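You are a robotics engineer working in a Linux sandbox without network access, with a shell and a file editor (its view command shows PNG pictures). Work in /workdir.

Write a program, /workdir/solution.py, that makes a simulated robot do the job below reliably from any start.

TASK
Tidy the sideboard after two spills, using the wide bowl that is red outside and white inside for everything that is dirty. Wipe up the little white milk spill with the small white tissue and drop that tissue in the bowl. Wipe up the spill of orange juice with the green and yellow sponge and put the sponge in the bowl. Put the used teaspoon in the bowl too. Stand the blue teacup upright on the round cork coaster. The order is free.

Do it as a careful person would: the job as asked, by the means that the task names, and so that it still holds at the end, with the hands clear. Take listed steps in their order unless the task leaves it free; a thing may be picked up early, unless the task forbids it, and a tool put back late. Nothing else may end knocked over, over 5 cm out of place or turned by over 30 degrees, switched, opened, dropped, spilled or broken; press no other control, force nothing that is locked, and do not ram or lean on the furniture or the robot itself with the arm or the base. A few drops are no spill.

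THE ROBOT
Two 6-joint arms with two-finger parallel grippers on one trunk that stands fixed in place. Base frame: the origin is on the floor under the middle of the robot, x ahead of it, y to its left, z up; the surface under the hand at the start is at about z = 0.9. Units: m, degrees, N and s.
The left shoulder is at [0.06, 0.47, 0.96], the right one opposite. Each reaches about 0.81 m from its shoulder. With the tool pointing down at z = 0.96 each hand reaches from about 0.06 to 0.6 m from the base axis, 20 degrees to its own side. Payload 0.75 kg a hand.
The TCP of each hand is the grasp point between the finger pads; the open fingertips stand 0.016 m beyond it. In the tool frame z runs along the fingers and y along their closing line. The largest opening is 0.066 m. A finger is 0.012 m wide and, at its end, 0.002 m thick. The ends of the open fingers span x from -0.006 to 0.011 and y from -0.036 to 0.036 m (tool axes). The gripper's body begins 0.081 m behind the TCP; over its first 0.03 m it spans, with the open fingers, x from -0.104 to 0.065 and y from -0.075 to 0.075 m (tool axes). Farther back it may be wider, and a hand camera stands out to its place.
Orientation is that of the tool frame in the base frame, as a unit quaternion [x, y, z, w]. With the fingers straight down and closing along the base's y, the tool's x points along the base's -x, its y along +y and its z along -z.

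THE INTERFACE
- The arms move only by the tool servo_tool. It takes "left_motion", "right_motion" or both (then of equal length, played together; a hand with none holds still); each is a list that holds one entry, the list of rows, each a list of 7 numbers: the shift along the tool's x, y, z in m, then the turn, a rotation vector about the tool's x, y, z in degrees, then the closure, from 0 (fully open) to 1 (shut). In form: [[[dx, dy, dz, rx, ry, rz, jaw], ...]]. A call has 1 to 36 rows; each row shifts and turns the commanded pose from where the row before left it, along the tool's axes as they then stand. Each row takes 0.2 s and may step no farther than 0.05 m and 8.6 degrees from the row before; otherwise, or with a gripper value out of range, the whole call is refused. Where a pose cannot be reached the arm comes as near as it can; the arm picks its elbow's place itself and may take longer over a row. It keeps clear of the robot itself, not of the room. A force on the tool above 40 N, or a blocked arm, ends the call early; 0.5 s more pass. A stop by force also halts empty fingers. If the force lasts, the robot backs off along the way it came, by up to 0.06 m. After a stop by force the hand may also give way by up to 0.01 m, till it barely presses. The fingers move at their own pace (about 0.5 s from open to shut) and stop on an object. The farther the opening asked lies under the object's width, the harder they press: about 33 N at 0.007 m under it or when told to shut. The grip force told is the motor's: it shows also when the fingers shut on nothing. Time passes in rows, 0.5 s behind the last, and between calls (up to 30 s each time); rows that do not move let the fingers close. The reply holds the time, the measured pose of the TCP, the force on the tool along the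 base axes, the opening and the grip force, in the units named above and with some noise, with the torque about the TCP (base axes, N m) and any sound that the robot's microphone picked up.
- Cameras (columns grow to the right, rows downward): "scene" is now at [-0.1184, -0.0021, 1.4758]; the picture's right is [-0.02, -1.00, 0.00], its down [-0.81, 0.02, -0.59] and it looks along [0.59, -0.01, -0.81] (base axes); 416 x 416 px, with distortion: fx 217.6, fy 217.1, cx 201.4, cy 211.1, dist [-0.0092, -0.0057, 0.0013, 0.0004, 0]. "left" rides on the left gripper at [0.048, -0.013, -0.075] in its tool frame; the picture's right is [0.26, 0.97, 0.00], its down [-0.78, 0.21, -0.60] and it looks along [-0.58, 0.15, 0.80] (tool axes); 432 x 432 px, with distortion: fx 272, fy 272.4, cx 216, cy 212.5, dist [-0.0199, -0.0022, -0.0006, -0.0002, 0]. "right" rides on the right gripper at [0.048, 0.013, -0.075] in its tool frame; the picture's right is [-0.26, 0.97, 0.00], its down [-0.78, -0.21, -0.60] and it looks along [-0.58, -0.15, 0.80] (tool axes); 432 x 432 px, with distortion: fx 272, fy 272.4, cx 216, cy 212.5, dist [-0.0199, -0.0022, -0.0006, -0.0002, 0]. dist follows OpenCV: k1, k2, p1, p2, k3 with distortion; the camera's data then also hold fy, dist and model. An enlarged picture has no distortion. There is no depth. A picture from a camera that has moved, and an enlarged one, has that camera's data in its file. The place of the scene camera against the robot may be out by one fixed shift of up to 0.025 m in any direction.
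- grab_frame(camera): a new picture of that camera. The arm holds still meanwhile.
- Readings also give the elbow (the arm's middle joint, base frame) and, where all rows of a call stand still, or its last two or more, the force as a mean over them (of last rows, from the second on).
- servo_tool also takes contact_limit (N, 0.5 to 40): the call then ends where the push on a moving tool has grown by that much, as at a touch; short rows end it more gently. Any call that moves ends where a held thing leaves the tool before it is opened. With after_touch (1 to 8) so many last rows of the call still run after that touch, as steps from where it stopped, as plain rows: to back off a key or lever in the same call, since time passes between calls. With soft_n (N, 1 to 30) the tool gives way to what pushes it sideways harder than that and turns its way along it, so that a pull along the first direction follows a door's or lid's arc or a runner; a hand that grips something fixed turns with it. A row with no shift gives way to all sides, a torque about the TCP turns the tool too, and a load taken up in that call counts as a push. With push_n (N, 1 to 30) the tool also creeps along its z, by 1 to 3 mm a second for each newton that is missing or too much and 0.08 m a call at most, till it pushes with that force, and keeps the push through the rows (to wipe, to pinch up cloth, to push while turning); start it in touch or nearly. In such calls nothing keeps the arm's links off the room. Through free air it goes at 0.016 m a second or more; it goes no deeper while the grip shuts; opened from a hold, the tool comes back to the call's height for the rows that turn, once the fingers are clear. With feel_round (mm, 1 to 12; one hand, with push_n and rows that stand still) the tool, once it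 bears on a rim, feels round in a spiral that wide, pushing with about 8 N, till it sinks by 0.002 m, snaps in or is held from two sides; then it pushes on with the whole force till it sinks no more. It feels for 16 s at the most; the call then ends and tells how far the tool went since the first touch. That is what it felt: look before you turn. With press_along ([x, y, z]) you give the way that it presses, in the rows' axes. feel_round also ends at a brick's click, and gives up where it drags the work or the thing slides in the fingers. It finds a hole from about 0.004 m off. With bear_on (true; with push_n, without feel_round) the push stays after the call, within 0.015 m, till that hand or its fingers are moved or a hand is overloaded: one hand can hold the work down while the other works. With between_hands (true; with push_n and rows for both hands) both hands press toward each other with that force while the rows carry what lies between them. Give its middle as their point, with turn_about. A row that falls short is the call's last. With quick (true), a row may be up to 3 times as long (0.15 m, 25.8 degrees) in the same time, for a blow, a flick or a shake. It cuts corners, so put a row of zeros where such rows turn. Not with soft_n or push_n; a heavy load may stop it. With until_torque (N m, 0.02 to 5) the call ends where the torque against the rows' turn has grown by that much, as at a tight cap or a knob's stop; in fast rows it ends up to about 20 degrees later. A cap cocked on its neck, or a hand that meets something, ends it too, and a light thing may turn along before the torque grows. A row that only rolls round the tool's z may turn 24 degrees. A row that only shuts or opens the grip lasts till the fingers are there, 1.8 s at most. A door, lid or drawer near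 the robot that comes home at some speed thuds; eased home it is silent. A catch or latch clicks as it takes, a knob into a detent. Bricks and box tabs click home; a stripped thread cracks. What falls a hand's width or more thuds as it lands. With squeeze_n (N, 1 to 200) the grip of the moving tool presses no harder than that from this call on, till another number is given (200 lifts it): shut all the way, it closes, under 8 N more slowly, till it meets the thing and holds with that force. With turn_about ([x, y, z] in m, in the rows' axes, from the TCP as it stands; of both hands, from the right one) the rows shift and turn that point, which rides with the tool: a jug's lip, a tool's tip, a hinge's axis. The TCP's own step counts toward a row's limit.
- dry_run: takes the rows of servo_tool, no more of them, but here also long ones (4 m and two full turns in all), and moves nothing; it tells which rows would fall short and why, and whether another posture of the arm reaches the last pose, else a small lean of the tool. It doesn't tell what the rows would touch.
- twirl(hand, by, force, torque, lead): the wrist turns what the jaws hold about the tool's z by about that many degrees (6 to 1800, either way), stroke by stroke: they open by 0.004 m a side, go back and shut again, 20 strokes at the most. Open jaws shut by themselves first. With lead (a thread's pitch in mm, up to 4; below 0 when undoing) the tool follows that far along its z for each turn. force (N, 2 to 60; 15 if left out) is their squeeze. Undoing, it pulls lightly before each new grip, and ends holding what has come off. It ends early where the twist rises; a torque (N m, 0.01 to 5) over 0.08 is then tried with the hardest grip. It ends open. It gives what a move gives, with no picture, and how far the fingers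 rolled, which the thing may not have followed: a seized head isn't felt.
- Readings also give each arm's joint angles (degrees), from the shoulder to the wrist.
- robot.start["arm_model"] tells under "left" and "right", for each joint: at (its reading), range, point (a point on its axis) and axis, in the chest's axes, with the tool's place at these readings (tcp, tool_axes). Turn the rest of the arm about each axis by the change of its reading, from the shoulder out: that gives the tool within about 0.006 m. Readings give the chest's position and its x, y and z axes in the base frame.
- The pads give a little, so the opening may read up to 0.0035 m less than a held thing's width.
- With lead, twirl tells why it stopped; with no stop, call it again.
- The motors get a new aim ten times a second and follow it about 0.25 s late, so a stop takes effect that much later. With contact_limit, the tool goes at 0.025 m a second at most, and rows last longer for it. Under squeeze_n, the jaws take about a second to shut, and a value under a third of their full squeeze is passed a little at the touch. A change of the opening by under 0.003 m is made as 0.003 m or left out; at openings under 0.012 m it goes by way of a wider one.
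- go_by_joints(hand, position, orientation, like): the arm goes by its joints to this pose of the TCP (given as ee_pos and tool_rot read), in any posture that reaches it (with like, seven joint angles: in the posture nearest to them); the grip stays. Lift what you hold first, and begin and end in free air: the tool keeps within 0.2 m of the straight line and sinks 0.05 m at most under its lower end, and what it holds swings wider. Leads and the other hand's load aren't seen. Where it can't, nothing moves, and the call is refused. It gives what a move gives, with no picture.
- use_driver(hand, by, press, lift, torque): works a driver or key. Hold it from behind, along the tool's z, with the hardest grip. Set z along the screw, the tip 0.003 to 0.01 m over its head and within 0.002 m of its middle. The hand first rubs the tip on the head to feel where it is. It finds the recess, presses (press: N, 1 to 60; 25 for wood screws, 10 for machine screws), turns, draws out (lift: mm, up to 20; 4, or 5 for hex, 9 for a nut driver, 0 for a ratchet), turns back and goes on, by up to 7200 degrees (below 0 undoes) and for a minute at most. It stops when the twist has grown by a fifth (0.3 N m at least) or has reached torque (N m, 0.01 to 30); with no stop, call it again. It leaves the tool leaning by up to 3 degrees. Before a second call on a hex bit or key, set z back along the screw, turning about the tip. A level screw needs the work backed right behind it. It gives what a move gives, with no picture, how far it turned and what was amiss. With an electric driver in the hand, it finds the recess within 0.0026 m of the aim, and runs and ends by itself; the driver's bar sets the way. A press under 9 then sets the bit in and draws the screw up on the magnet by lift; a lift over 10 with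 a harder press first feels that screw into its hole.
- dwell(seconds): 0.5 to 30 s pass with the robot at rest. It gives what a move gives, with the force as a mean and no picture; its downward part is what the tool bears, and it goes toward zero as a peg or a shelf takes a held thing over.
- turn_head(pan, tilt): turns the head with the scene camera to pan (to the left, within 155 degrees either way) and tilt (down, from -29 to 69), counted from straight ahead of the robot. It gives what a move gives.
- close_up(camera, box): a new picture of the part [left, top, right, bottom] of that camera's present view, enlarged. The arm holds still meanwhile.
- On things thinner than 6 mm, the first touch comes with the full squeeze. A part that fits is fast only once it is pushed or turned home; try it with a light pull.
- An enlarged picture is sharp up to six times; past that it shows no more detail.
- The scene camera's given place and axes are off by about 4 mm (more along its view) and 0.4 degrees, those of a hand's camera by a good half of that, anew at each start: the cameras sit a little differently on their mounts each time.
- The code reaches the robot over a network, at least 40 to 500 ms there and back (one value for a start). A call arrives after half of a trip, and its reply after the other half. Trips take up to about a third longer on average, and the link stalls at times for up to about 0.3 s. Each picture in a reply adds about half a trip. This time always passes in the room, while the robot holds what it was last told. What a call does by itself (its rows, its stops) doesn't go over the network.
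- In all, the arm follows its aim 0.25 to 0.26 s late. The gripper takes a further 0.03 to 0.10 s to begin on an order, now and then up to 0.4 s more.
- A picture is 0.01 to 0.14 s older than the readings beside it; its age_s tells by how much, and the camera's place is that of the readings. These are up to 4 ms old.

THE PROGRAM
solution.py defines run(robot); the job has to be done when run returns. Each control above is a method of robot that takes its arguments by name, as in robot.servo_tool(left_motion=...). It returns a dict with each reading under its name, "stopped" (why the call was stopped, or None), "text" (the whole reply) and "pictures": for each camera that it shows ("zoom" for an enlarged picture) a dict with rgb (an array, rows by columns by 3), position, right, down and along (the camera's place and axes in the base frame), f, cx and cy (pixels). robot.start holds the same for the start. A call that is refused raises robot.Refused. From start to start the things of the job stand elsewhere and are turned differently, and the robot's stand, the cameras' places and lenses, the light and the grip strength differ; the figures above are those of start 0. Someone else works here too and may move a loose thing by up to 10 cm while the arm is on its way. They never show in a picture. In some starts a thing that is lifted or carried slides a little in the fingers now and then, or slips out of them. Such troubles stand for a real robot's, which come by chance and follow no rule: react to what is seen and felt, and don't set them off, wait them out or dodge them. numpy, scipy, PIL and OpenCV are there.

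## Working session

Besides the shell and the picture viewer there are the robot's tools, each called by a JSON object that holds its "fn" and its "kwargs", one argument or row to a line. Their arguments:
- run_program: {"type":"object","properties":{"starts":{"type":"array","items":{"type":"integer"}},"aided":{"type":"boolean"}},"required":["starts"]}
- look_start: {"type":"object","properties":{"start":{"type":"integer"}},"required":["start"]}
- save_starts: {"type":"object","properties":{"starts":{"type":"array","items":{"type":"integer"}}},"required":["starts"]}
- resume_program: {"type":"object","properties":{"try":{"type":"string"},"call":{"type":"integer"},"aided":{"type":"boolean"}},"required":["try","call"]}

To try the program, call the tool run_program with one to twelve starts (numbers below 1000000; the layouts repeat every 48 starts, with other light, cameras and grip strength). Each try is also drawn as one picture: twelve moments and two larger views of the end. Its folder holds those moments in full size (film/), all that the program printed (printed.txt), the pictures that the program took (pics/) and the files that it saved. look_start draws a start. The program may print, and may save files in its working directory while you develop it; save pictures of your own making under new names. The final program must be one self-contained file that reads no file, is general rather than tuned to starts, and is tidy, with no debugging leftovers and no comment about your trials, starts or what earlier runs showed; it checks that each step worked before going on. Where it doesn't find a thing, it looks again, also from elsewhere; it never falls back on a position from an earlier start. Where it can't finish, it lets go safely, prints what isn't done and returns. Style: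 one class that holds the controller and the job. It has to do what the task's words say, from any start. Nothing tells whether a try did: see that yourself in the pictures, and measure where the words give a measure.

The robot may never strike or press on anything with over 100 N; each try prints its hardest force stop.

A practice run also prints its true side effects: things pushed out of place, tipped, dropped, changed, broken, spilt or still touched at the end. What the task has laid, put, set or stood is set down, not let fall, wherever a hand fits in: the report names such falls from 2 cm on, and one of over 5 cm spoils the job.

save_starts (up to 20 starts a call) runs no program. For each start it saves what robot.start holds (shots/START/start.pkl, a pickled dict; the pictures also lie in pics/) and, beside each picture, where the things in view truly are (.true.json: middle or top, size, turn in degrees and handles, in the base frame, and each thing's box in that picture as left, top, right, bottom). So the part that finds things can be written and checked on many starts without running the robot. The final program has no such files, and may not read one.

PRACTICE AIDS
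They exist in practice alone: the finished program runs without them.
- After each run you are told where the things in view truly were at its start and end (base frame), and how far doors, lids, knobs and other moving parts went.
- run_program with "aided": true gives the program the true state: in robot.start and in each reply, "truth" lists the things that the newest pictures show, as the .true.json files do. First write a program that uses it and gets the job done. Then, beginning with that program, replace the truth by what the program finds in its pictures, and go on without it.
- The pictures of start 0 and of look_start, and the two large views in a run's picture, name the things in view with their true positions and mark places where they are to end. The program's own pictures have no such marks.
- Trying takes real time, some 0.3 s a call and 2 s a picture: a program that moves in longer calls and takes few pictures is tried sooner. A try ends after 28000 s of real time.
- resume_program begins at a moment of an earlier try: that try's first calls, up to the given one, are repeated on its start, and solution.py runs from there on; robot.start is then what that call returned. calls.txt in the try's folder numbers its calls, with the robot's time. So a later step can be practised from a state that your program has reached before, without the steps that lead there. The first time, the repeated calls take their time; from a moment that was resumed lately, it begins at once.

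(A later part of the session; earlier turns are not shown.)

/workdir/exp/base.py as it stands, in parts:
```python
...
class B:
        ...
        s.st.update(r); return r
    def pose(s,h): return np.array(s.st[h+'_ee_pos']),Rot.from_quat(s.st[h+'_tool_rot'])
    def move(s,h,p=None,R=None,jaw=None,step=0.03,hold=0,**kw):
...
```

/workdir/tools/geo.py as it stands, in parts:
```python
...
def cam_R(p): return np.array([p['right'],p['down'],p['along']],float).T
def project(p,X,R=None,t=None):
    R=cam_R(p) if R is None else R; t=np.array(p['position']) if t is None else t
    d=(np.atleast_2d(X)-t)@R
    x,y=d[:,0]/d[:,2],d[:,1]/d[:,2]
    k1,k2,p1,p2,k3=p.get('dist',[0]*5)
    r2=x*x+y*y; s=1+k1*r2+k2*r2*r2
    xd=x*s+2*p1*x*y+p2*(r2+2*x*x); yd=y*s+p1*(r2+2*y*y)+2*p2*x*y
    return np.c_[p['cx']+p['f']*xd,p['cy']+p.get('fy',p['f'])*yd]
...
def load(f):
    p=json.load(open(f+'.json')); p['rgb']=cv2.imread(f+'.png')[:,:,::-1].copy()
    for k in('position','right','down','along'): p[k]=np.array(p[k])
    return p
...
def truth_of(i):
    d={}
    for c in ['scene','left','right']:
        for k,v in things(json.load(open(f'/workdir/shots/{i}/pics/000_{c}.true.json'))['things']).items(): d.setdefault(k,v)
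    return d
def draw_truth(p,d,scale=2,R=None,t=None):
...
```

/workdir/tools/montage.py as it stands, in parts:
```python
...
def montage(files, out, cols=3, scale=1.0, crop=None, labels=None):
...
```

{"fn": "run_program", "kwargs": {
  "starts": [0,3,9],
  "aided": true
}}

```text
start 0: the program ran to its end; ended at 131 s after 81 calls; force stops 0; side effects: sponge was laid on the spill, not wiped over it; picture: runs/005_start0/film.png
truly, at the start (base frame, m): small tissue middle [0.409, -0.133, 0.905], its own corners [[0.348, -0.113, 0.9], [0.39, -0.201, 0.9], [0.475, -0.163, 0.906], [0.429, -0.067, 0.9]], 92% lying open; noodle bowl middle [0.344, 0.038, 0.942], turned 87.0 degrees; teaspoon middle [0.536, 0.386, 0.907], turned -96.0 degrees; sponge middle [0.336, 0.201, 0.916]; teacup middle [0.3, -0.286, 0.931], turned -30.0 degrees; coaster top [0.545, 0.035, 0.906], turned -52.0 degrees; spare vacuum jug middle [0.595, -0.455, 1.067], turned 107.0 degrees; purple towel middle [0.578, -0.618, 1.111], its own corners [[0.589, -0.356, 0.903], [0.48, -0.931, 0.906], [0.689, -0.972, 1.101], [0.701, -0.31, 1.101]], 24% lying open; spare vacuum jug middle [0.595, -0.63, 1.067], turned 107.0 degrees; coaster middle [0.545, 0.035, 0.903], turned -52.0 degrees; spare vacuum jug middle [0.594, -0.805, 1.055], turned 107.0 degrees
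truly, at the end (base frame, m): small tissue middle [0.409, -0.133, 0.905], its own corners [[0.348, -0.113, 0.9], [0.39, -0.201, 0.9], [0.475, -0.163, 0.906], [0.429, -0.067, 0.9]], 92% lying open; noodle bowl middle [0.344, 0.038, 0.942], turned 87.0 degrees; teaspoon middle [0.536, 0.386, 0.907], turned -96.0 degrees; sponge middle [0.336, 0.201, 0.916]; teacup middle [0.3, -0.286, 0.931], turned -30.0 degrees; coaster top [0.545, 0.035, 0.906], turned -52.0 degrees; water jug lid middle [0.552, 0.57, 1.226], turned to -0.0 degrees (shut 0.0, open 80.0); water jug middle [0.532, 0.574, 1.058], turned -11.0 degrees; spare vacuum jug middle [0.595, -0.455, 1.067], turned 107.0 degrees; purple towel middle [0.578, -0.618, 1.111], its own corners [[0.589, -0.356, 0.903], [0.48, -0.931, 0.906], [0.689, -0.972, 1.101], [0.701, -0.31, 1.101]], 24% lying open; spare vacuum jug middle [0.595, -0.63, 1.067], turned 107.0 degrees; jug end drawer middle [0.404, 0.405, 0.748], slid to 0.0 (shut 0.0, open 0.268)
truly, parts that move: water jug lid turns from 0 (shut) to 80 (open) degrees: -0 at the start, -0 to -0 on the way, -0 at the end; jug end drawer slides from 0 (shut) to 268 (open) mm: 0 at the start, 0 to 0 on the way, 0 at the end; centre drawer slides from 0 (shut) to 268 (open) mm: 0 at the start, 0 to 0 on the way, 0 at the end
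aim [0.544 0.108 1.14 ] err mm [ 3.  -2.  -1.5] deg [-0.1  0.  -0.1] F [-1.7, -0.1, 0.7] open 0.066 0.0
left t 65.3 aim [0.544 0.108 1.1  ] err mm [0.4 0.6 4.3] deg [-0.7 -0.2  0.6] F [3.8, -1.4, 5.3] open 0.066 0.0
left t 68.5 aim [0.544 0.108 1.08 ] err mm [-1.2  0.5 -3.5] deg [ 0.7  0.3 -0.4] F [-10.5, 7.3, -4.3] open 0.066 0.1
left t 73.1 aim [0.25 0.45 1.17] err mm [ 2.9 -2.5 -3.7] deg [-0.8 -0.3  0. ] F [7.7, -3.1, 8.8] open 0.066 0.1
right t 75.8 aim [ 0.33  -0.256  1.12 ] err mm [-2.2 -4.4 -1.9] deg [-0.4  0.1 -0.8] F [-10.8, -10.0, -7.8] open 0.066 0.1
right t 79.0 aim [ 0.33  -0.256  1.14 ] err mm [ 5.3  7.1 -4.7] deg [-0.8  0.4  0.6] F [11.1, 11.3, 10.6] open 0.066 0.1
right t 83.5 aim [ 0.33  -0.256  1.1  ] err mm [ 1.6 -1.5  0.5] deg [ 0.4  0.  -0. ] F [11.1, 6.8, 7.9] open 0.066 0.1
right t 86.7 aim [ 0.33  -0.256  1.08 ] err mm [-1.2  1.1  1.1] deg [ 0.2  0.1 -0.1] F [9.2, 9.1, 6.8] open 0.066 0.1
right t 89.3 aim [ 0.35  -0.186  1.12 ] err mm [-3.6 -3.   5. ] deg [ 0.6 -1.1 -0.4] F [-11.6, -13.3, -11.9] open 0.066 0.1
right t 92.4 aim [ 0.35  -0.186  1.14 ] err mm [ 4.   4.7 -8.4] deg [-1.3  1.1  0.2] F [13.8, 13.0, 10.6] open 0.066 0.1
right t 97.0 aim [ 0.35  -0.186  1.1  ] err mm [ 1.4 -1.1  0.8] deg [0.3 0.1 0.3] F [10.1, 9.8, 6.6] open 0.066 0.0
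right t 100.1 aim [ 0.35  -0.186  1.08 ] err mm [-1.6  1.1  0.7] deg [ 0.2  0.2 -0.1] F [10.4, 11.0, 7.3] open 0.066 0.0
right t 102.5 aim [ 0.439 -0.133  1.12 ] err mm [-4.8 -1.3  8.6] deg [ 0.5 -0.9  0.3] F [-18.8, -16.2, -15.6] open 0.066 0.1
right t 105.7 aim [ 0.439 -0.133  1.14 ] err mm [ 3.2  0.2 -7.4] deg [-0.4  0.6 -0.1] F [6.8, 6.8, 6.9] open 0.066 0.1
right t 110.2 aim [ 0.439 -0.133  1.1  ] err mm [ 4.2  1.3 -6.5] deg [-0.7  0.5  0.1] F [19.3, 15.7, 11.0] open 0.066 0.1
right t 113.4 aim [ 0.439 -0.133  1.08 ] err mm [-2.2  0.6  1.3] deg [ 0.3  0.  -0.3] F [14.3, 14.7, 7.9] open 0.066 0.2
right t 115.5 aim [ 0.499 -0.083  1.12 ] err mm [-5.9 -2.2 14.2] deg [ 0.7 -1.   0.4] F [-20.1, -17.5, -14.8] open 0.066 0.0
right t 118.8 aim [ 0.499 -0.083  1.14 ] err mm [ 3.2  0.2 -2.7] deg [-0.1  0.2 -0.2] F [5.8, 5.5, 8.0] open 0.066 0.0
right t 123.4 aim [ 0.499 -0.083  1.1  ] err mm [-1.3 -0.9  3.6] deg [-0.  -0.7  0.4] F [-18.3, -15.6, -11.6] open 0.066 0.1
right t 126.5 aim [ 0.499 -0.083  1.08 ] err mm [ 2.2  1.2 -1.5] deg [ 0.1  0.4 -0.7] F [-0.1, 1.1, 3.6] open 0.066 0.0
right t 131.1 aim [ 0.25 -0.45  1.17] err mm [ 4.1 -2.5 -2.3] deg [ 0.7 -0.5  0.3] F [9.1, 1.3, 8.1] open 0.066 0.0

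start 3: the program ran to its end; ended at 102 s after 81 calls; force stops 0; side effects: sponge was laid on the spill, not wiped over it; picture: runs/005_start3/film.png
truly, at the start (base frame, m): small tissue middle [0.409, -0.083, 0.905], its own corners [[0.348, -0.063, 0.9], [0.39, -0.151, 0.9], [0.475, -0.113, 0.906], [0.429, -0.017, 0.9]], 92% lying open; noodle bowl middle [0.315, 0.095, 0.942], turned 96.0 degrees; teaspoon middle [0.472, 0.271, 0.907], turned 85.0 degrees; sponge middle [0.314, 0.27, 0.916]; teacup middle [0.395, -0.236, 0.931], turned -74.0 degrees; coaster top [0.575, 0.143, 0.906], turned 74.0 degrees; purple towel middle [0.578, -0.568, 1.111], its own corners [[0.589, -0.306, 0.903], [0.48, -0.881, 0.906], [0.689, -0.922, 1.101], [0.701, -0.26, 1.101]], 24% lying open; spare vacuum jug middle [0.595, -0.405, 1.067], turned 107.0 degrees; spare vacuum jug middle [0.595, -0.58, 1.067], turned 107.0 degrees; coaster middle [0.575, 0.143, 0.903], turned 74.0 degrees; spare vacuum jug middle [0.594, -0.755, 1.055], turned 107.0 degrees
truly, at the end (base frame, m): small tissue middle [0.409, -0.083, 0.905], its own corners [[0.348, -0.063, 0.9], [0.39, -0.151, 0.9], [0.475, -0.113, 0.906], [0.429, -0.017, 0.9]], 92% lying open; noodle bowl middle [0.315, 0.095, 0.942], turned 96.0 degrees; teaspoon middle [0.472, 0.271, 0.907], turned 85.0 degrees; sponge middle [0.314, 0.27, 0.916]; teacup middle [0.395, -0.236, 0.931], turned -74.0 degrees; coaster top [0.575, 0.143, 0.906], turned 74.0 degrees; purple towel middle [0.578, -0.568, 1.111], its own corners [[0.589, -0.306, 0.903], [0.48, -0.881, 0.906], [0.689, -0.922, 1.101], [0.701, -0.26, 1.101]], 24% lying open; water jug lid middle [0.552, 0.62, 1.226], turned to -0.0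 degrees (shut 0.0, open 80.0); spare vacuum jug middle [0.595, -0.405, 1.067], turned 107.0 degrees; water jug middle [0.532, 0.624, 1.058], turned -11.0 degrees; spare vacuum jug middle [0.595, -0.58, 1.067], turned 107.0 degrees
truly, parts that move: water jug lid turns from 0 (shut) to 80 (open) degrees: -0 at the start, -0 to -0 on the way, -0 at the end; jug end drawer slides from 0 (shut) to 268 (open) mm: 0 at the start, 0 to 0 on the way, 0 at the end; centre drawer slides from 0 (shut) to 268 (open) mm: 0 at the start, 0 to 0 on the way, 0 at the end
0.165 1.14 ] err mm [0.6 0.5 1.7] deg [ 0.1 -0.1 -0.2] F [-22.0, 13.1, -17.7] open 0.066 0.0
left t 49.4 aim [0.515 0.165 1.1  ] err mm [2.  2.3 0.2] deg [-0.1 -0.1  0.8] F [-16.5, 12.6, -11.1] open 0.066 0.1
left t 51.8 aim [0.515 0.165 1.08 ] err mm [  4.2  -2.7 -17.9] deg [ 1.3  1.8 -0.3] F [19.2, -12.3, 7.0] open 0.066 0.1
left t 55.3 aim [0.25 0.45 1.17] err mm [-5.7  3.6 -0.8] deg [-1.7 -1.9  0.1] F [9.2, -2.2, 8.6] open 0.066 0.0
right t 58.2 aim [ 0.425 -0.206  1.12 ] err mm [-2.5  0.2 -2.2] deg [-0.5 -0.  -0.6] F [-19.1, -14.4, -16.3] open 0.066 0.2
right t 60.7 aim [ 0.425 -0.206  1.14 ] err mm [  6.1   5.8 -10.4] deg [-1.2  1.   0.2] F [15.5, 12.3, 10.7] open 0.066 0.1
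right t 64.5 aim [ 0.425 -0.206  1.1  ] err mm [ 0.5 -1.8  2. ] deg [0.4 0.  0.3] F [16.2, 9.6, 9.1] open 0.066 0.1
right t 67.0 aim [ 0.425 -0.206  1.08 ] err mm [0.3 0.2 0.1] deg [-0.1 -0.1 -0. ] F [10.5, 7.8, 2.9] open 0.066 0.1
right t 68.5 aim [ 0.445 -0.136  1.12 ] err mm [-3.3 -6.4 12.3] deg [ 0.8 -0.9 -0.3] F [-17.6, -15.5, -17.3] open 0.066 0.2
right t 71.0 aim [ 0.445 -0.136  1.14 ] err mm [-1.3  2.4 -0.5] deg [-0.3  0.  -0.1] F [-13.7, -12.2, -9.0] open 0.066 0.1
right t 74.9 aim [ 0.445 -0.136  1.1  ] err mm [  3.1   5.2 -16.1] deg [-0.7  1.4  0.4] F [18.7, 15.9, 9.0] open 0.066 0.1
right t 77.3 aim [ 0.445 -0.136  1.08 ] err mm [0.6 0.4 1.9] deg [ 0.  -0.4 -0.3] F [15.2, 12.9, 8.3] open 0.066 0.0
right t 78.8 aim [ 0.439 -0.083  1.12 ] err mm [-2.6 -6.2 12.4] deg [ 1.1 -1.3  0.1] F [-16.3, -18.5, -15.4] open 0.066 0.1
right t 81.2 aim [ 0.439 -0.083  1.14 ] err mm [-0.9  0.7 -1. ] deg [-0.2  0.4 -0.3] F [-6.6, -8.1, -4.5] open 0.066 0.1
right t 85.0 aim [ 0.439 -0.083  1.1  ] err mm [-1.6  2.6  6.3] deg [ 0.5 -0.8  0.9] F [1.2, 2.5, 6.1] open 0.066 0.2
right t 87.5 aim [ 0.439 -0.083  1.08 ] err mm [  2.6   2.7 -20.3] deg [-1.7  2.  -0.5] F [16.5, 18.1, 8.8] open 0.066 0.0
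right t 89.2 aim [ 0.499 -0.033  1.12 ] err mm [-5.4 -6.3 18.3] deg [ 1.  -1.1  0.1] F [-17.5, -17.3, -11.9] open 0.066 0.1
right t 91.6 aim [ 0.499 -0.033  1.14 ] err mm [ 2.8  0.5 -3.2] deg [ 0.1 -0.2 -0.2] F [-6.4, -6.0, -3.8] open 0.066 0.0
right t 95.5 aim [ 0.499 -0.033  1.1  ] err mm [-1.7  0.6  7.5] deg [ 0.3 -0.7  0.3] F [-8.3, -8.4, -4.5] open 0.066 0.0
right t 97.9 aim [ 0.499 -0.033  1.08 ] err mm [ 0.   0.9 -2.8] deg [ 0.2  0.8 -0.5] F [-19.3, -19.9, -12.7] open 0.066 0.0
right t 102.0 aim [ 0.25 -0.45  1.17] err mm [ 5.9  0.4 -3.5] deg [ 0.6 -0.5  0.5] F [9.1, 2.2, 7.9] open 0.066 0.0

start 9: the program ran to its end; ended at 129 s after 81 calls; force stops 0; side effects: sponge was laid on the spill, not wiped over it; picture: runs/005_start9/film.png
truly, at the start (base frame, m): small tissue middle [0.409, -0.083, 0.905], its own corners [[0.348, -0.063, 0.9], [0.39, -0.151, 0.9], [0.475, -0.113, 0.906], [0.429, -0.017, 0.9]], 92% lying open; noodle bowl middle [0.356, 0.087, 0.942], turned -177.0 degrees; teaspoon middle [0.502, 0.252, 0.907], turned 167.0 degrees; sponge middle [0.318, 0.257, 0.916]; teacup middle [0.31, -0.232, 0.931], turned -7.0 degrees; coaster top [0.604, 0.093, 0.906], turned 22.0 degrees; purple towel middle [0.578, -0.568, 1.111], its own corners [[0.589, -0.306, 0.903], [0.48, -0.881, 0.906], [0.689, -0.922, 1.101], [0.701, -0.26, 1.101]], 24% lying open; spare vacuum jug middle [0.595, -0.405, 1.067], turned 107.0 degrees; spare vacuum jug middle [0.595, -0.58, 1.067], turned 107.0 degrees; spare vacuum jug middle [0.594, -0.755, 1.055], turned 107.0 degrees; coaster middle [0.604, 0.093, 0.903], turned 22.0 degrees
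truly, at the end (base frame, m): small tissue middle [0.409, -0.083, 0.905], its own corners [[0.348, -0.063, 0.9], [0.39, -0.151, 0.9], [0.475, -0.113, 0.906], [0.429, -0.017, 0.9]], 92% lying open; noodle bowl middle [0.356, 0.087, 0.942], turned -177.0 degrees; teaspoon middle [0.502, 0.252, 0.907], turned 167.0 degrees; sponge middle [0.318, 0.257, 0.916]; teacup middle [0.31, -0.232, 0.931], turned -7.0 degrees; coaster top [0.604, 0.093, 0.906], turned 22.0 degrees; purple towel middle [0.578, -0.568, 1.111], its own corners [[0.589, -0.306, 0.903], [0.48, -0.881, 0.906], [0.689, -0.922, 1.101], [0.701, -0.26, 1.101]], 24% lying open; water jug lid middle [0.552, 0.62, 1.226], turned to -0.0 degrees (shut 0.0, open 80.0); spare vacuum jug middle [0.595, -0.405, 1.067], turned 107.0 degrees; water jug middle [0.532, 0.624, 1.058], turned -11.0 degrees; spare vacuum jug middle [0.595, -0.58, 1.067], turned 107.0 degrees; jug end drawer middle [0.404, 0.455, 0.748], slid to 0.0 (shut 0.0, open 0.268)
truly, parts that move: water jug lid turns from 0 (shut) to 80 (open) degrees: -0 at the start, -0 to -0 on the way, -0 at the end; jug end drawer slides from 0 (shut) to 268 (open) mm: 0 at the start, 0 to 0 on the way, 0 at the end; centre drawer slides from 0 (shut) to 268 (open) mm: 0 at the start, 0 to 0 on the way, 0 at the end
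 err mm [  3.2  -0.1 -10. ] deg [0.5 0.8 0.2] F [-1.2, 1.1, -3.9] open 0.0659 0.0
left t 64.0 aim [0.556 0.157 1.1  ] err mm [0.2 2.2 9.8] deg [-0.6 -0.8  0.2] F [-4.7, 4.3, 0.1] open 0.0659 0.0
left t 67.0 aim [0.556 0.157 1.08 ] err mm [-1.2 -0.4  3.4] deg [-0.2 -0.3 -0.3] F [2.2, -1.7, 6.5] open 0.0659 0.0
left t 71.3 aim [0.25 0.45 1.17] err mm [ 2.5 -3.1 -3.5] deg [-0.1  0.1  0.1] F [8.5, -0.9, 7.6] open 0.0659 0.1
right t 74.3 aim [ 0.34  -0.202  1.12 ] err mm [ 1.7 -0.3  0.3] deg [-0.7  0.2 -0.2] F [-10.6, -10.8, -10.1] open 0.0659 0.0
right t 77.4 aim [ 0.34  -0.202  1.14 ] err mm [ 1.4  4.5 -7.7] deg [-0.8  0.6 -0.3] F [8.1, 8.8, 3.9] open 0.0659 0.1
right t 82.0 aim [ 0.34  -0.202  1.1  ] err mm [ 1.4 -0.4  1.1] deg [0.5 0.3 0.5] F [12.2, 9.0, 6.7] open 0.0659 0.2
right t 85.1 aim [ 0.34  -0.202  1.08 ] err mm [-1.5  0.6  1.5] deg [-0.2 -0.4 -0.3] F [8.2, 8.9, 6.7] open 0.0659 0.2
right t 87.6 aim [ 0.36  -0.132  1.12 ] err mm [-1.2 -3.5  7.2] deg [ 0.7 -1.1 -0.1] F [-12.6, -15.5, -14.8] open 0.0659 0.0
right t 90.7 aim [ 0.36  -0.132  1.14 ] err mm [  2.1   4.6 -13.1] deg [-1.6  1.3  0.1] F [9.8, 12.3, 6.5] open 0.0659 0.1
right t 95.2 aim [ 0.36  -0.132  1.1  ] err mm [-0.7  1.1  1.6] deg [0.8 0.2 0.3] F [12.6, 12.4, 6.5] open 0.0659 0.1
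right t 98.3 aim [ 0.36  -0.132  1.08 ] err mm [ 1.6 -1.3  0.6] deg [-0.1 -0.1 -0.5] F [11.0, 11.2, 6.5] open 0.0659 0.1
right t 100.8 aim [ 0.439 -0.083  1.12 ] err mm [-7.7 -2.2 13.5] deg [ 1.1 -1.   0.5] F [-15.6, -15.4, -13.8] open 0.0659 0.0
right t 103.8 aim [ 0.439 -0.083  1.14 ] err mm [ 4.   0.2 -2.4] deg [-0.4  0.2 -0.4] F [0.9, 1.4, 4.1] open 0.0659 0.1
right t 108.3 aim [ 0.439 -0.083  1.1  ] err mm [-0.9 -0.5  2.1] deg [ 0.2 -0.2  0.4] F [-15.5, -16.2, -11.9] open 0.0659 0.1
right t 111.4 aim [ 0.439 -0.083  1.08 ] err mm [  2.9   3.2 -16.9] deg [-1.3  1.2 -0.6] F [15.2, 17.3, 6.2] open 0.0659 0.0
right t 113.7 aim [ 0.499 -0.033  1.12 ] err mm [-5.7 -3.7 18.9] deg [ 0.9 -1.   0.5] F [-17.9, -16.6, -13.8] open 0.0659 0.1
right t 116.8 aim [ 0.499 -0.033  1.14 ] err mm [ 2.4  0.6 -3.8] deg [-0.   0.4 -0.1] F [-15.3, -15.2, -12.6] open 0.0659 0.0
right t 121.3 aim [ 0.499 -0.033  1.1  ] err mm [-0.8 -0.3  4.8] deg [ 0.1 -1.   0.4] F [2.6, 2.9, 6.0] open 0.0659 0.1
right t 124.5 aim [ 0.499 -0.033  1.08 ] err mm [ 2.  -1.  -1.2] deg [ 0.2  0.4 -0.7] F [-18.8, -19.4, -11.4] open 0.0659 0.1
right t 129.1 aim [ 0.25 -0.45  1.17] err mm [ 4.2 -0.6 -1.4] deg [0.7 0.1 0.6] F [8.9, 1.7, 6.5] open 0.0659 0.0
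```

```bash
cd /workdir; python - <<'E'
import sys; sys.path.insert(0,'/workdir/tools')
from geo import *; from montage import montage
L=pickle.load(open('runs/005_start3/log.pkl','rb'))
print([ (i,l['pic']['cam']) for i,l in enumerate(L)])
T=truth_of(3)
ims=[draw_truth(l['pic'],T,1) for l in L if l['pic']['cam'] in('left','right')][::2]
montage(ims,'view/a.png',4,0.9)
E
```

```text
[(0, 'scene'), (1, 'zoom'), (2, 'zoom'), (3, 'zoom'), (4, 'scene'), (5, 'zoom'), (6, 'scene'), (7, 'zoom'), (8, 'scene'), (9, 'left'), (10, 'left'), (11, 'left'), (12, 'left'), (13, 'left'), (14, 'left'), (15, 'left'), (16, 'left'), (17, 'left'), (18, 'left'), (19, 'left'), (20, 'left'), (21, 'left'), (22, 'left'), (23, 'left'), (24, 'left'), (25, 'right'), (26, 'right'), (27, 'right'), (28, 'right'), (29, 'right'), (30, 'right'), (31, 'right'), (32, 'right'), (33, 'right'), (34, 'right'), (35, 'right'), (36, 'right'), (37, 'right'), (38, 'right'), (39, 'right'), (40, 'right')]/workdir/tools/geo.py:34: RuntimeWarning: invalid value encountered in cast
  cv2.polylines(im,[np.round(uv*16).astype(np.int32)],True,(0,255,255),1,cv2.LINE_AA,4)
```

View /workdir/view/a.png

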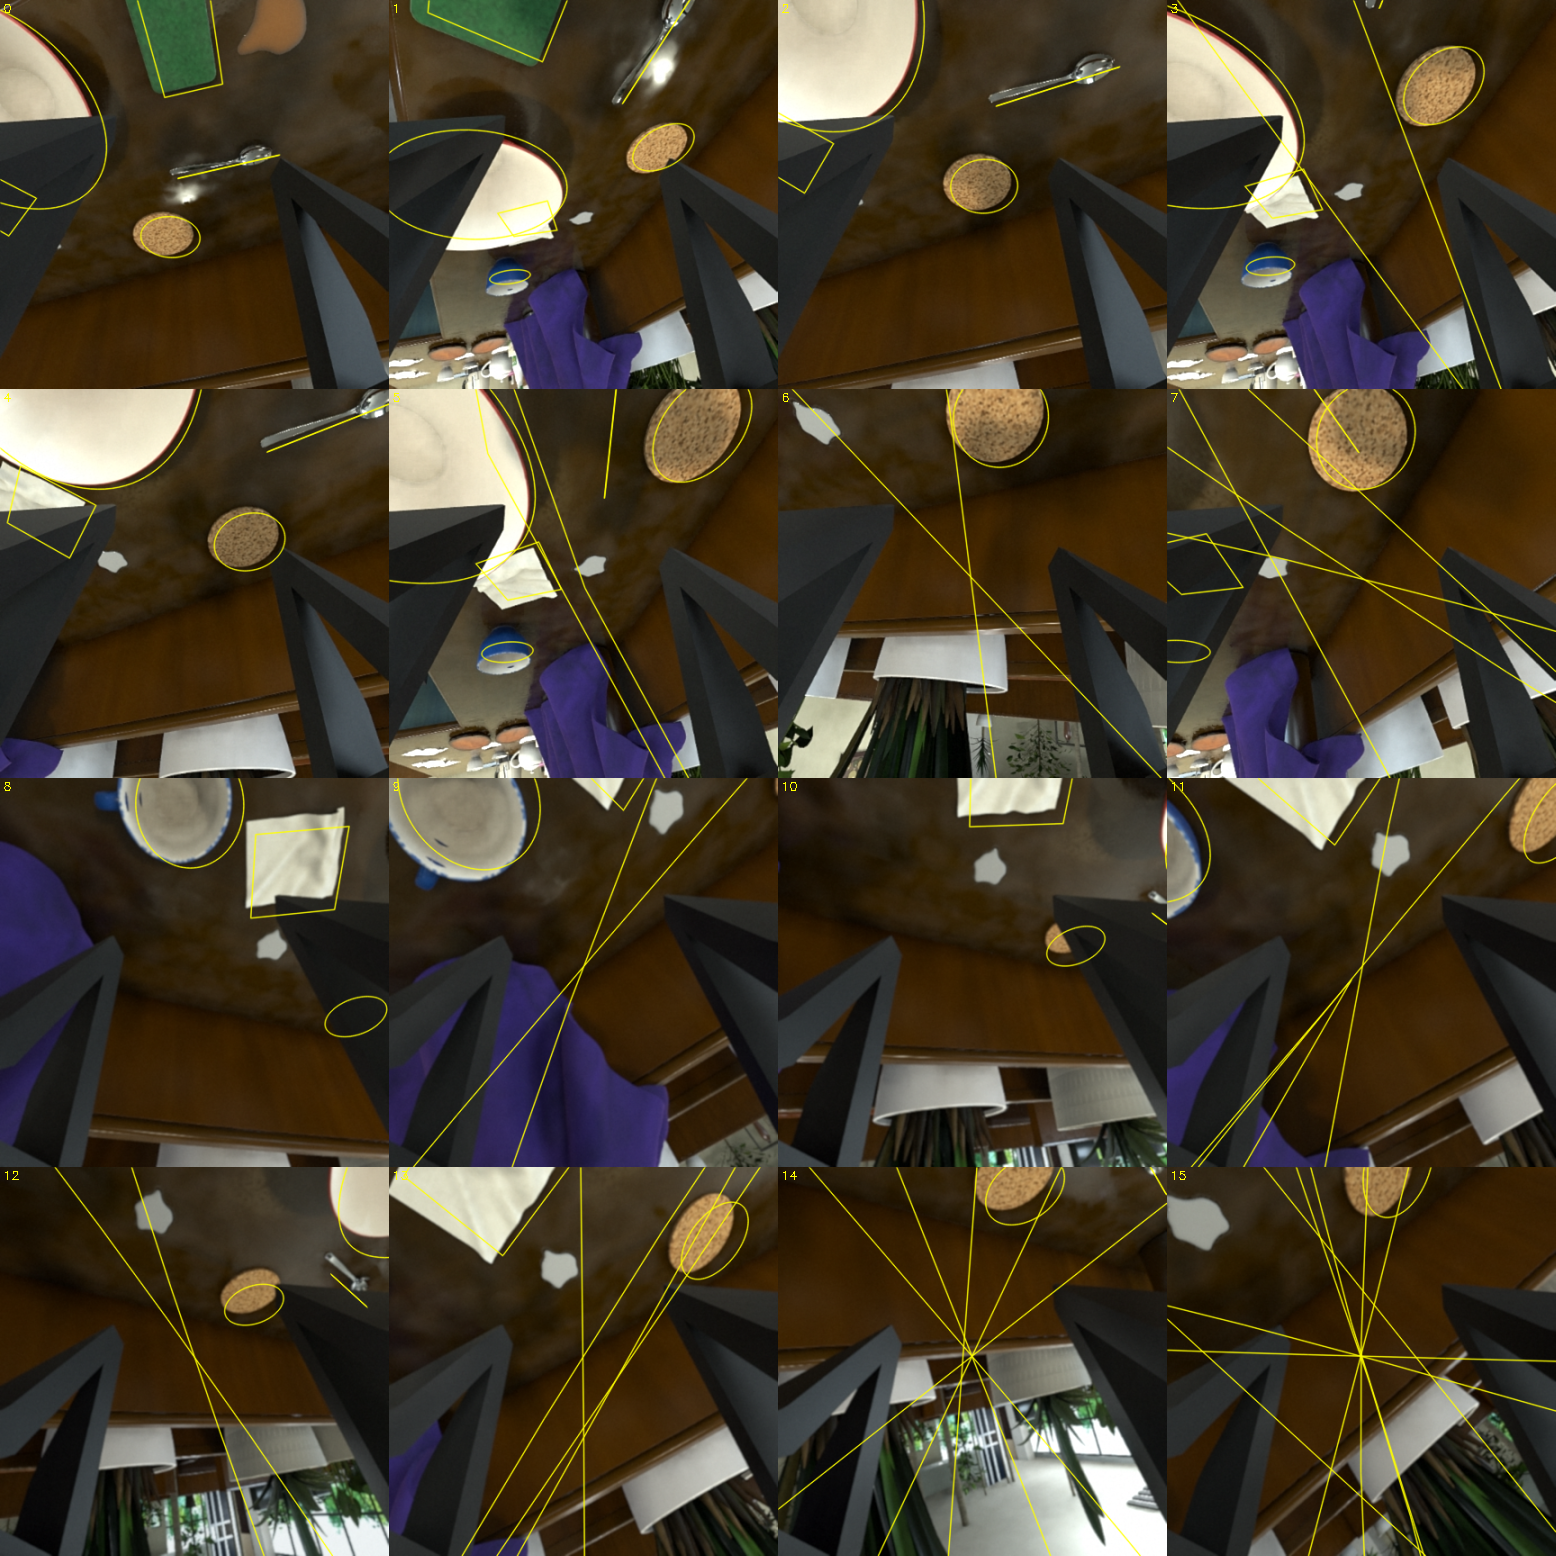

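```bash
cd /workdir; cat > tools/fit.py <<'E'
from geo import *
from scipy import ndimage as ndi
def rays(p,uv):
    K=np.array([[p['f'],0,p['cx']],[0,p.get('fy',p['f']),p['cy']],[0,0,1]])
    xy=cv2.undistortPoints(np.asarray(uv,float).reshape(-1,1,2),K,np.array(p.get('dist',[0.]*5),float)).reshape(-1,2)
    return np.c_[xy,np.ones(len(xy))]
def hit(R,t,d,z):
    w=d@R.T; s=(z-t[2])/w[:,2]; return t[:2]+w[:,:2]*s[:,None], s
def masks(rgb):
    f=cv2.GaussianBlur(rgb.astype(np.float32),(0,0),0.8); r,g,b=f[...,0],f[...,1],f[...,2]; v=f.max(2); mn=f.min(2)
    m={}
    m['green']=(g>1.25*r+3)&(g>1.15*b)
    m['blue']=(b>1.5*r+8)&(g>1.25*r)&(b>1.15*g)
    m['white']=(mn>0.62*v)&(v>125)
    m['orange']=(r>105)&(r>1.15*g)&(b<0.75*r)&(b>0.25*r)
    return m
def edge_points(mask,rgb,minarea=60):
    mask=ndi.binary_fill_holes(cv2.morphologyEx(mask.astype(np.uint8),cv2.MORPH_CLOSE,np.ones((3,3),np.uint8)))
    cs,_=cv2.findContours(mask.astype(np.uint8),cv2.RETR_EXTERNAL,cv2.CHAIN_APPROX_NONE)
    out=[]
    F=rgb.astype(np.float32)
    for c in cs:
        if cv2.contourArea(c)<minarea: continue
        c=c[:,0].astype(float); sm=ndi.gaussian_filter1d(c,2.5,axis=0,mode='wrap'); tg=np.roll(sm,-1,0)-np.roll(sm,1,0)
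        n=np.c_[-tg[:,1],tg[:,0]]; n/=np.linalg.norm(n,axis=1)[:,None]+1e-9
        ts=np.arange(-4,4.01,0.5); P=sm[:,None]+n[:,None]*ts[None,:,None]
        S=cv2.remap(F,P[...,0].astype(np.float32),P[...,1].astype(np.float32),cv2.INTER_LINEAR,borderMode=cv2.BORDER_REPLICATE)
        a,b=S[:,:2].mean(1),S[:,-2:].mean(1); dv=a-b
        fr=np.clip(np.einsum('nkc,nc->nk',S-b[:,None],dv)/((dv*dv).sum(1)[:,None]+1e-6),0,1)
        q=sm+n*(-4.25+0.5*fr.sum(1))[:,None]
        h,w=mask.shape; ok=(c.min(1)>3)&(c[:,0]<w-4)&(c[:,1]<h-4)
        finger=(b.max(1)<1.3*b.min(1)+3)&(b.max(1)<70)
        out.append(dict(pts=q[ok&~finger][::2],cen=c.mean(0),area=cv2.contourArea(c.astype(np.float32))))
    return out
def sd_circle(c,r): return lambda X: np.linalg.norm(X-c[:2],axis=1)-r
def sd_rect(c,yaw,a,b,rr):
    def f(X):
        d=(X-c[:2])@np.array([[np.cos(yaw),-np.sin(yaw)],[np.sin(yaw),np.cos(yaw)]]); q=np.abs(d)-[a-rr,b-rr]
        return np.linalg.norm(np.maximum(q,0),axis=1)+np.minimum(q.max(1),0)-rr
    return f
def sd_poly(P):
    lo=P.min(0)-0.1; n=((P.max(0)+0.1-lo)/0.0005).astype(int); im=np.zeros(n[::-1],np.uint8)
    cv2.fillPoly(im,[np.round((P-lo)/0.0005*16).astype(np.int32)],1,8,4)
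    D=(ndi.distance_transform_edt(1-im)-ndi.distance_transform_edt(im))*0.0005
    return lambda X: ndi.map_coordinates(D,((X-lo)/0.0005).T[::-1],order=1,mode='nearest')
def marks(T):
    M=[]
    M.append(('bowl','white',0.985,sd_circle(np.array(T['noodle bowl']['centre']),0.0925)))
    M.append(('coaster','orange',0.905,sd_circle(np.array(T['coaster']['centre']),0.05)))
    c=np.array(T['sponge']['corners'])[:,:2]; e=max([c[1]-c[0],c[2]-c[1]],key=np.linalg.norm)
    M.append(('sponge','green',0.930,sd_rect(c.mean(0),np.arctan2(e[1],e[0]),0.046,0.031,0.008)))
    y=np.radians(T['teacup']['yaw']); c=np.array(T['teacup']['centre'][:2])-0.013*np.array([np.cos(y),np.sin(y)])
    M.append(('cup','white',0.962,sd_circle(c,0.040)))
    return M
def collect(p,M,R,t,gate=0.03):
    ms=masks(p['rgb']); E={k:edge_points(ms[k],p['rgb']) for k in set(m[1] for m in M)}; obs=[]
    for name,col,z,sd in M:
        best=None
        for e in E[col]:
            if len(e['pts'])<12: continue
            d=rays(p,e['pts']); X,s=hit(R,t,d,z)
            if (s<=0).any() or np.median(s)>1.0: continue
            ok=np.abs(sd(X))<gate
            if ok.mean()>0.5 and (best is None or ok.sum()>len(best[0])): best=(d[ok],e['pts'][ok])
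        if best: obs.append((name,z,sd,best[0],best[1]))
    return obs
def resid(obs,R,t,f):
    out=[]
    for name,z,sd,d,_ in obs:
        X,s=hit(R,t,d,z); out.append(sd(X)*f/s)
    return np.concatenate(out)
E
cat > exp/an1.py <<'E'
import sys; sys.path.insert(0,'/workdir/tools')
from fit import *; from montage import montage
np.set_printoptions(precision=1,suppress=True,linewidth=160)
res={}
for st in(0,3,9):
    L=pickle.load(open(f'runs/005_start{st}/log.pkl','rb')); T=truth_of(st); M=marks(T)
    print('start',st)
    groups={'h0':[1,2,3],'h20':[5],'h-20':[7]}
    for g,idx in groups.items():
        p=L[idx[0]]['pic']; R0,t0=cam_R(p),p['position']
        O=[(collect(L[i]['pic'],M,R0,t0),L[i]['pic']['f']) for i in idx]
        def fun(x): return np.r_[np.concatenate([resid(o,Rot.from_rotvec(np.radians(x[:3])).as_matrix()@R0,t0+x[3:]/1000,f) for o,f in O if o])/3,x[:3]/0.4,x[3:]/15]
        x=np.zeros(6)
        for fs in(5,1,0.3): x=least_squares(fun,x,loss='cauchy',f_scale=fs,x_scale=[1,1,1,10,10,10]).x
        print(g,x,np.median(np.abs(fun(x)))*3,[o[0] for oo,_ in O for o in oo])
        if g=='h0': Rs,ts=Rot.from_rotvec(np.radians(x[:3])).as_matrix()@R0,t0+x[3:]/1000
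    y0=T['small tissue']['centre'][1]; x0=T['small tissue']['centre'][0]
    for name,col,i,c in(('milk','white',3,[x0+0.11,y0]),('juice','orange',1,[x0-0.08,y0+0.44]),('tissue','white',3,[x0,y0])):
        p=L[i]['pic']; z=0.903 if name=='tissue' else 0.901
        P=min([hit(Rs,ts,rays(p,e['pts']),z)[0] for e in edge_points(masks(p['rgb'])[col],p['rgb']) if len(e['pts'])>10],key=lambda P:np.linalg.norm(P.mean(0)-c))
        print(name,P.mean(0)*1000,np.ptp(P,axis=0)*1000)
        if name!='tissue': M.append((name,col,z,sd_poly(P)))
    out=[]
    for l in L:
        p=l['pic']; h=p['cam']
        if h not in('left','right'): continue
        R0,t0=cam_R(p),p['position']; obs=collect(p,M,R0,t0)
        out.append(dict(h=h,R0=R0,t0=t0,obs=[(o[0],o[3]) for o in obs],state=l['state'],f=p['f']))
        if len(obs)<2: continue
        tcp=np.array(l['state'][h+'_ee_pos'])
        def pose(x):
            D=Rot.from_rotvec(np.radians(x[:3])).as_matrix(); return D@R0,tcp+D@(t0-tcp)+x[3:]/1000
        fun=lambda x: np.r_[resid(obs,*pose(x),p['f'])/3,x[:3]/5,x[3:]/15]
        x=np.zeros(6)
        for fs in(5,1,0.3): r=least_squares(fun,x,loss='cauchy',f_scale=fs,x_scale=[1,1,1,3,3,3]); x=r.x
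        sg=np.sqrt(np.diag(np.linalg.inv(r.jac.T@r.jac)))
        Rt=Rot.from_quat(l['state'][h+'_tool_rot'])
        if sg[:3].max()<1.0: print(h[0],np.array(l['state'][h+'_joint angles'])[[0,1,3,4,5,6]].round(0),'rot',x[:3],'tool',Rt.inv().apply(x[:3]),'d',x[3:],'sg %.1f'%sg[:3].max(),'%.1f'%(np.median(np.abs(fun(x)))*3),''.join(o[0][:2] for o in obs))
E
python exp/an1.py 2>&1 | grep -v Warn
```

```text
start 0
h0 [ 0.2  0.   0.1 -0.2 11.   1.6] 0.9039363024040062 ['bowl', 'coaster', 'sponge', 'bowl', 'coaster', 'sponge', 'coaster', 'cup']
h20 [ 0.7 -0.7 -0.3 -3.2  8.9 -9.1] 0.6682623454388642 ['bowl', 'coaster', 'sponge']
h-20 [ 0.5 -0.8 -0.5 -2.5 14.8 -7.5] 0.5839630410719329 ['bowl', 'coaster', 'sponge']
milk [516.4 -98.7] [47.2 43.1]
juice [343.1 312.6] [57.5 65. ]
tissue [411.  -99.4] [196.  194.9]
l [ 41.  11.  64.  -0. 105.   0.] rot [2.3 0.1 2.3] tool [-1.7  1.7 -2.2] d [ 0.1  5.4 -1.2] sg 0.4 0.7 bocospmiju
l [41.  6. 69.  0. 96. 49.] rot [ 2.3 -0.4  2.2] tool [-2.4 -0.9 -1.9] d [-4.4  2.9 -3.8] sg 0.4 0.4 bocospju
l [ 42.  -4.  89.  -0.  75. -49.] rot [ 0.2 -1.   1.9] tool [-1.4  0.7 -1.5] d [ -1.6   9.4 -13.1] sg 0.4 0.4 bocospcumi
l [ 41.  -8. 100.   0.  60.  -1.] rot [1.2 1.3 0.9] tool [-0.5  1.8 -0.8] d [-1.2 11.6  0.6] sg 0.7 0.4 bocosp
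l [43. 25. 41.  0. 97. 50.] rot [3.6 0.2 1.5] tool [-3.8 -0.5 -0.7] d [-3.  -2.1  1.4] sg 0.5 0.4 bocomi
l [ 43.  20.  60.  -0.  82. -49.] rot [3.  0.1 1.2] tool [ 0.1  3.2 -0.4] d [ 1.9  4.5 -0.7] sg 0.5 0.4 bocomi
l [42. 12. 75.  0. 65. -1.] rot [2.7 0.2 1.2] tool [-2.1  2.  -0.2] d [-1.   2.9 -4.7] sg 0.4 0.4 bocomi
l [45. 24. 45. -0. 87.  0.] rot [3.2 0.2 1.4] tool [-2.5  2.4 -0.4] d [-1.5  1.1 -1.8] sg 0.4 0.5 bocomi
l [45. 24. 45.  0. 85. 50.] rot [4.  0.2 1.3] tool [-4.2 -0.4 -0. ] d [-3.9 -4.1  1.3] sg 0.6 0.4 bocomi
l [ 45.  26.  47.  -0.  86. -49.] rot [4.9 0.5 0.4] tool [0.9 4.8 0.8] d [ 2.   4.6 13.4] sg 0.6 1.0 bococumi
r [ 39.  -6.  83.  -0.  94. -50.] rot [ 0.  -0.5 -0.8] tool [0.6 0.1 0.7] d [3.9 5.6 2.2] sg 0.3 1.0 bococumiju
r [ 38. -16. 101.   0.  74.  49.] rot [ 3.3 -1.5 -1.2] tool [-3.3 -1.2  1.7] d [ -5.   -3.2 -10.4] sg 0.5 0.6 cocumi
r [ 39. -20. 111.  -0.  61.   0.] rot [ 1.4 -0.7 -2.6] tool [ 0.6 -1.5  2.6] d [-4.7 12.7 -5.1] sg 0.9 0.4 bocomi
r [ 45.   9.  66.  -0. 104.   0.] rot [ 1.3 -1.7 -2.7] tool [ 0.3 -2.1  2.7] d [-6.5  8.5 -8.7] sg 0.7 0.4 bocomi
r [ 44.   7.  68.  -0.  97. -50.] rot [ 0.6 -0.6 -1.8] tool [ 0.8 -0.4  1.8] d [-2.2  6.5 -2.7] sg 0.4 0.3 bocomiju
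r [44. -4. 89.  1. 75. 49.] rot [ 0.3 -1.1 -1.2] tool [-0.1 -1.4  0.9] d [-6.3  4.6  6. ] sg 0.5 0.5 bococumi
r [ 45.  -9. 101.  -0.  60.   0.] rot [ 1.6 -0.9 -2.5] tool [ 0.7 -1.8  2.4] d [-5.9  9.5 -4.7] sg 0.5 0.4 bocomi
r [42. 23. 46. -0. 96.  0.] rot [ 1.5 -2.3 -2.9] tool [ 1.1 -2.7  2.7] d [-10.5   6.2  -8.1] sg 0.4 0.3 bocomi
r [ 41.  23.  46.   0.  94. -50.] rot [ 1.2 -1.9 -2.8] tool [ 2.5 -0.5  2.6] d [-9.9  4.9 -5.3] sg 0.4 0.3 bocomiju
r [42. 18. 61. -0. 82. 50.] rot [ 0.9 -0.5 -3.2] tool [-0.3 -1.2  3.2] d [-7.   8.4  2.5] sg 0.9 0.3 comi
r [42. 10. 77. -0. 64.  1.] rot [ 1.6 -1.6 -2.5] tool [ 1.1 -2.3  2.3] d [-8.5  6.6 -4.8] sg 0.4 0.3 bocomi
start 3
h0 [  0.3  -0.5  -0.2   1.4  11.5 -11.5] 0.7826775361528084 ['bowl', 'coaster', 'sponge', 'bowl', 'coaster', 'sponge', 'bowl', 'cup']
h20 [  0.7  -0.4  -0.3   2.1  10.5 -13.3] 0.4587558437205964 ['bowl', 'coaster', 'sponge']
h-20 [  0.6  -0.6  -0.5   2.9  11.1 -15. ] 0.5704703661672568 ['bowl', 'coaster', 'sponge']
milk [519.7 -48. ] [48.3 43.3]
juice [345. 362.] [58.7 67.6]
tissue [410.4 -81.5] [131.5 131. ]
l [ 35.  -1.  80.  -0. 101.   0.] rot [ 2.3 -2.1  0.5] tool [-3.1 -0.4 -0.5] d [ 2.8 -3.6 -5.6] sg 0.6 0.8 bocospju
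l [35. -6. 82.  0. 95. 50.] rot [ 1.5 -3.3  0.2] tool [-0.6 -3.6  0.3] d [-1.2 -0.  -6.6] sg 0.5 0.4 bocospju
l [ 35. -16. 101.  -0.  74. -50.] rot [ 2.7 -1.8 -0.4] tool [-1.9  2.2  1.5] d [ 0.2 -0.5  1.5] sg 0.4 0.4 bocospcumi
l [ 35. -20. 111.   1.  61.  -1.] rot [ 2.4 -1.5 -0.5] tool [-2.3  0.1  1.7] d [ 0.9 -1.1  1.4] sg 0.8 0.3 bocosp
l [ 38.  17.  54.   0. 100.  50.] rot [ 2.8 -2.5  1. ] tool [-2.4 -3.1 -0.5] d [ 0.8 -6.9 -4.7] sg 0.6 0.5 bocospmiju
l [ 39.   5.  78.  -0.  77. -50.] rot [ 2.7 -2.8  0.2] tool [-2.7  2.5  1.1] d [-1.2 -6.9 -5.1] sg 0.4 0.3 bocomi
l [ 43.  24.  43.  -0. 106.   0.] rot [ 2.6 -2.9  1. ] tool [-4.  -0.3 -0.5] d [-1.3 -7.4 -6.7] sg 0.3 0.4 bocomi
l [ 43.  24.  42.   0. 105.  50.] rot [ 2.7 -2.6  1. ] tool [-2.5 -3.  -0.4] d [-0.3 -6.9 -4.1] sg 0.4 0.4 bocospmi
l [ 42.  13.  70.   0.  79. -50.] rot [ 2.5 -3.   0.4] tool [-2.8  2.5  0.9] d [-1.6 -6.6 -6.9] sg 0.3 0.3 bocomi
l [42.  5. 84. -0. 63. -0.] rot [ 2.4 -2.8  0. ] tool [-3.2 -0.5  1.7] d [ 0.4 -7.5 -6.1] sg 0.3 0.5 bocomi
r [ 41.  23.  44.  -0.  95. -50.] rot [ 2.  -1.8 -2.7] tool [ 2.4 -1.3  2.7] d [-6.8 11.7  1.8] sg 0.6 0.4 bocomiju
r [41. 20. 61.  0. 81. 50.] rot [ 0.4  0.4 -4. ] tool [ 0.5 -0.5  4. ] d [-3.6 14.8 14.8] sg 1.0 0.7 cocumi
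r [45. 23. 46. -0. 86. -0.] rot [ 2.6 -1.6 -2.6] tool [ 0.5 -3.   2.7] d [-6.2 10.   0. ] sg 0.5 0.4 bocomi
r [ 46.  24.  45.   0.  86. -50.] rot [ 2.6 -1.2 -2.7] tool [ 2.2 -1.6  2.8] d [-5.6 10.8  0.4] sg 0.8 0.3 bocomi
r [46. 26. 47.  0. 86. 49.] rot [ 2.7 -0.4 -3.1] tool [-1.9 -1.1  3.4] d [-1.6  9.4  1. ] sg 0.9 0.3 comi
r [46. 20. 66. -0. 68.  1.] rot [ 2.3 -1.5 -3. ] tool [ 0.8 -2.7  2.9] d [-5.  11.1  1.2] sg 0.5 0.3 bocomi
start 9
h0 [  0.2  -0.4  -0.1  12.3 -14.5 -12. ] 0.6061399644780009 ['bowl', 'coaster', 'sponge', 'bowl', 'coaster', 'sponge', 'bowl', 'cup']
h20 [  0.3  -0.5  -0.3  14.2 -11.2 -15.6] 0.4064642546364473 ['bowl', 'coaster', 'sponge']
h-20 [  0.1  -0.5  -0.3   9.7 -13.7 -14.5] 0.47023013148626375 ['bowl', 'coaster', 'sponge']
milk [519.8 -48. ] [48.3 43.4]
juice [344.4 360.2] [58.8 68.5]
tissue [410.8 -82.1] [131.1 131.3]
l [ 37.   0.  78.  -0. 102.   0.] rot [ 0.8 -1.2 -0.7] tool [-1.3 -0.5  0.7] d [-2.7 -0.4 -9.4] sg 0.4 0.6 bocospju
l [ 36. -13.  99.   0.  74. -50.] rot [ 2.4 -0.  -1.2] tool [0.2 2.  1.8] d [-1.7  0.3  4.9] sg 0.4 0.4 bocospcu
l [ 36. -18. 109.   0.  60.  -0.] rot [ 0.7  0.4 -0.2] tool [-0.2  0.8  0.4] d [-1.   0.8 -1. ] sg 0.5 0.3 bocosp
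l [ 39.  22.  46.  -0. 109.   0.] rot [ 1.5 -0.6 -0.5] tool [-1.5  0.5  0.6] d [-1.4 -2.4 -3.2] sg 0.5 0.2 bocomi
l [ 39.  20.  50.   0. 102.  50.] rot [ 1.3 -0.2 -0.3] tool [-1.3 -0.4  0.5] d [-1.5 -0.2 -2. ] sg 0.2 0.3 bocospmi
l [ 40.   7.  76.   0.  78. -50.] rot [ 1.4 -0.2 -0.6] tool [-0.   1.2  1. ] d [-0.9 -1.9 -2.4] sg 0.2 0.3 bococumi
l [40. 23. 46. -0. 94.  1.] rot [ 1.9 -0.6 -0.8] tool [-1.5  0.8  1.3] d [-2.1 -1.9 -1.1] sg 0.5 0.5 bocomi
l [40. 24. 43.  0. 94. 49.] rot [ 1.6 -0.7 -0.6] tool [-1.3 -0.8  1.1] d [-2.  -0.8 -3.7] sg 0.6 0.3 bocomi
l [ 40.  21.  58.  -0.  83. -50.] rot [ 1.5 -0.5 -0.8] tool [-0.3  1.3  1.2] d [-1.5 -1.2 -2.5] sg 0.3 0.4 bocomi
l [40. 13. 74.  0. 65. -1.] rot [ 1.9 -0.8 -0.8] tool [-1.4  0.6  1.7] d [-1.5 -1.1 -0.9] sg 0.3 0.5 bocomi
r [ 44.   8.  69.  -0. 104.   0.] rot [-1.4 -1.   2.1] tool [ 1.7  0.2 -2.1] d [-0.6  0.1 -7.5] sg 0.5 1.1 bococumi
r [ 44.   2.  74.  -0.  95. -50.] rot [-1.2 -1.7  0.5] tool [ 1.6  1.2 -0.8] d [ -7.4  11.2 -15.8] sg 0.7 2.3 bococumi
r [ 48.  21.  47.  -0. 110.  -0.] rot [-2.  -1.6  1.7] tool [ 2.5  0.4 -1.8] d [  1.6   8.7 -12.1] sg 0.4 0.3 bocomi
r [ 49.  17.  54.  -0. 101. -50.] rot [-2.2 -1.2  2.5] tool [ 0.6  2.  -2.8] d [ 1.3  7.9 -8.3] sg 0.4 0.2 bospmi
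r [48.  5. 78.  1. 76. 50.] rot [-2.6 -1.6  2.6] tool [ 1.9 -0.8 -3.5] d [ 3.7  0.6 -2.5] sg 0.7 0.3 bococumi
r [48. -0. 91. -0. 62.  0.] rot [-2.7 -2.2  2. ] tool [ 2.2  0.5 -3.4] d [ 4.4 11.  -7.7] sg 0.5 0.3 bocomi
r [46. 24. 46.  0. 87.  0.] rot [-2.5 -2.4  1.4] tool [ 2.6  0.1 -2.7] d [  1.2   8.9 -10.2] sg 0.6 0.4 bocomi
r [46. 20. 66. -0. 68.  1.] rot [-2.9 -2.4  1.8] tool [ 2.6  0.4 -3.3] d [ 2.7  9.5 -7.7] sg 0.5 0.5 bocomi
```

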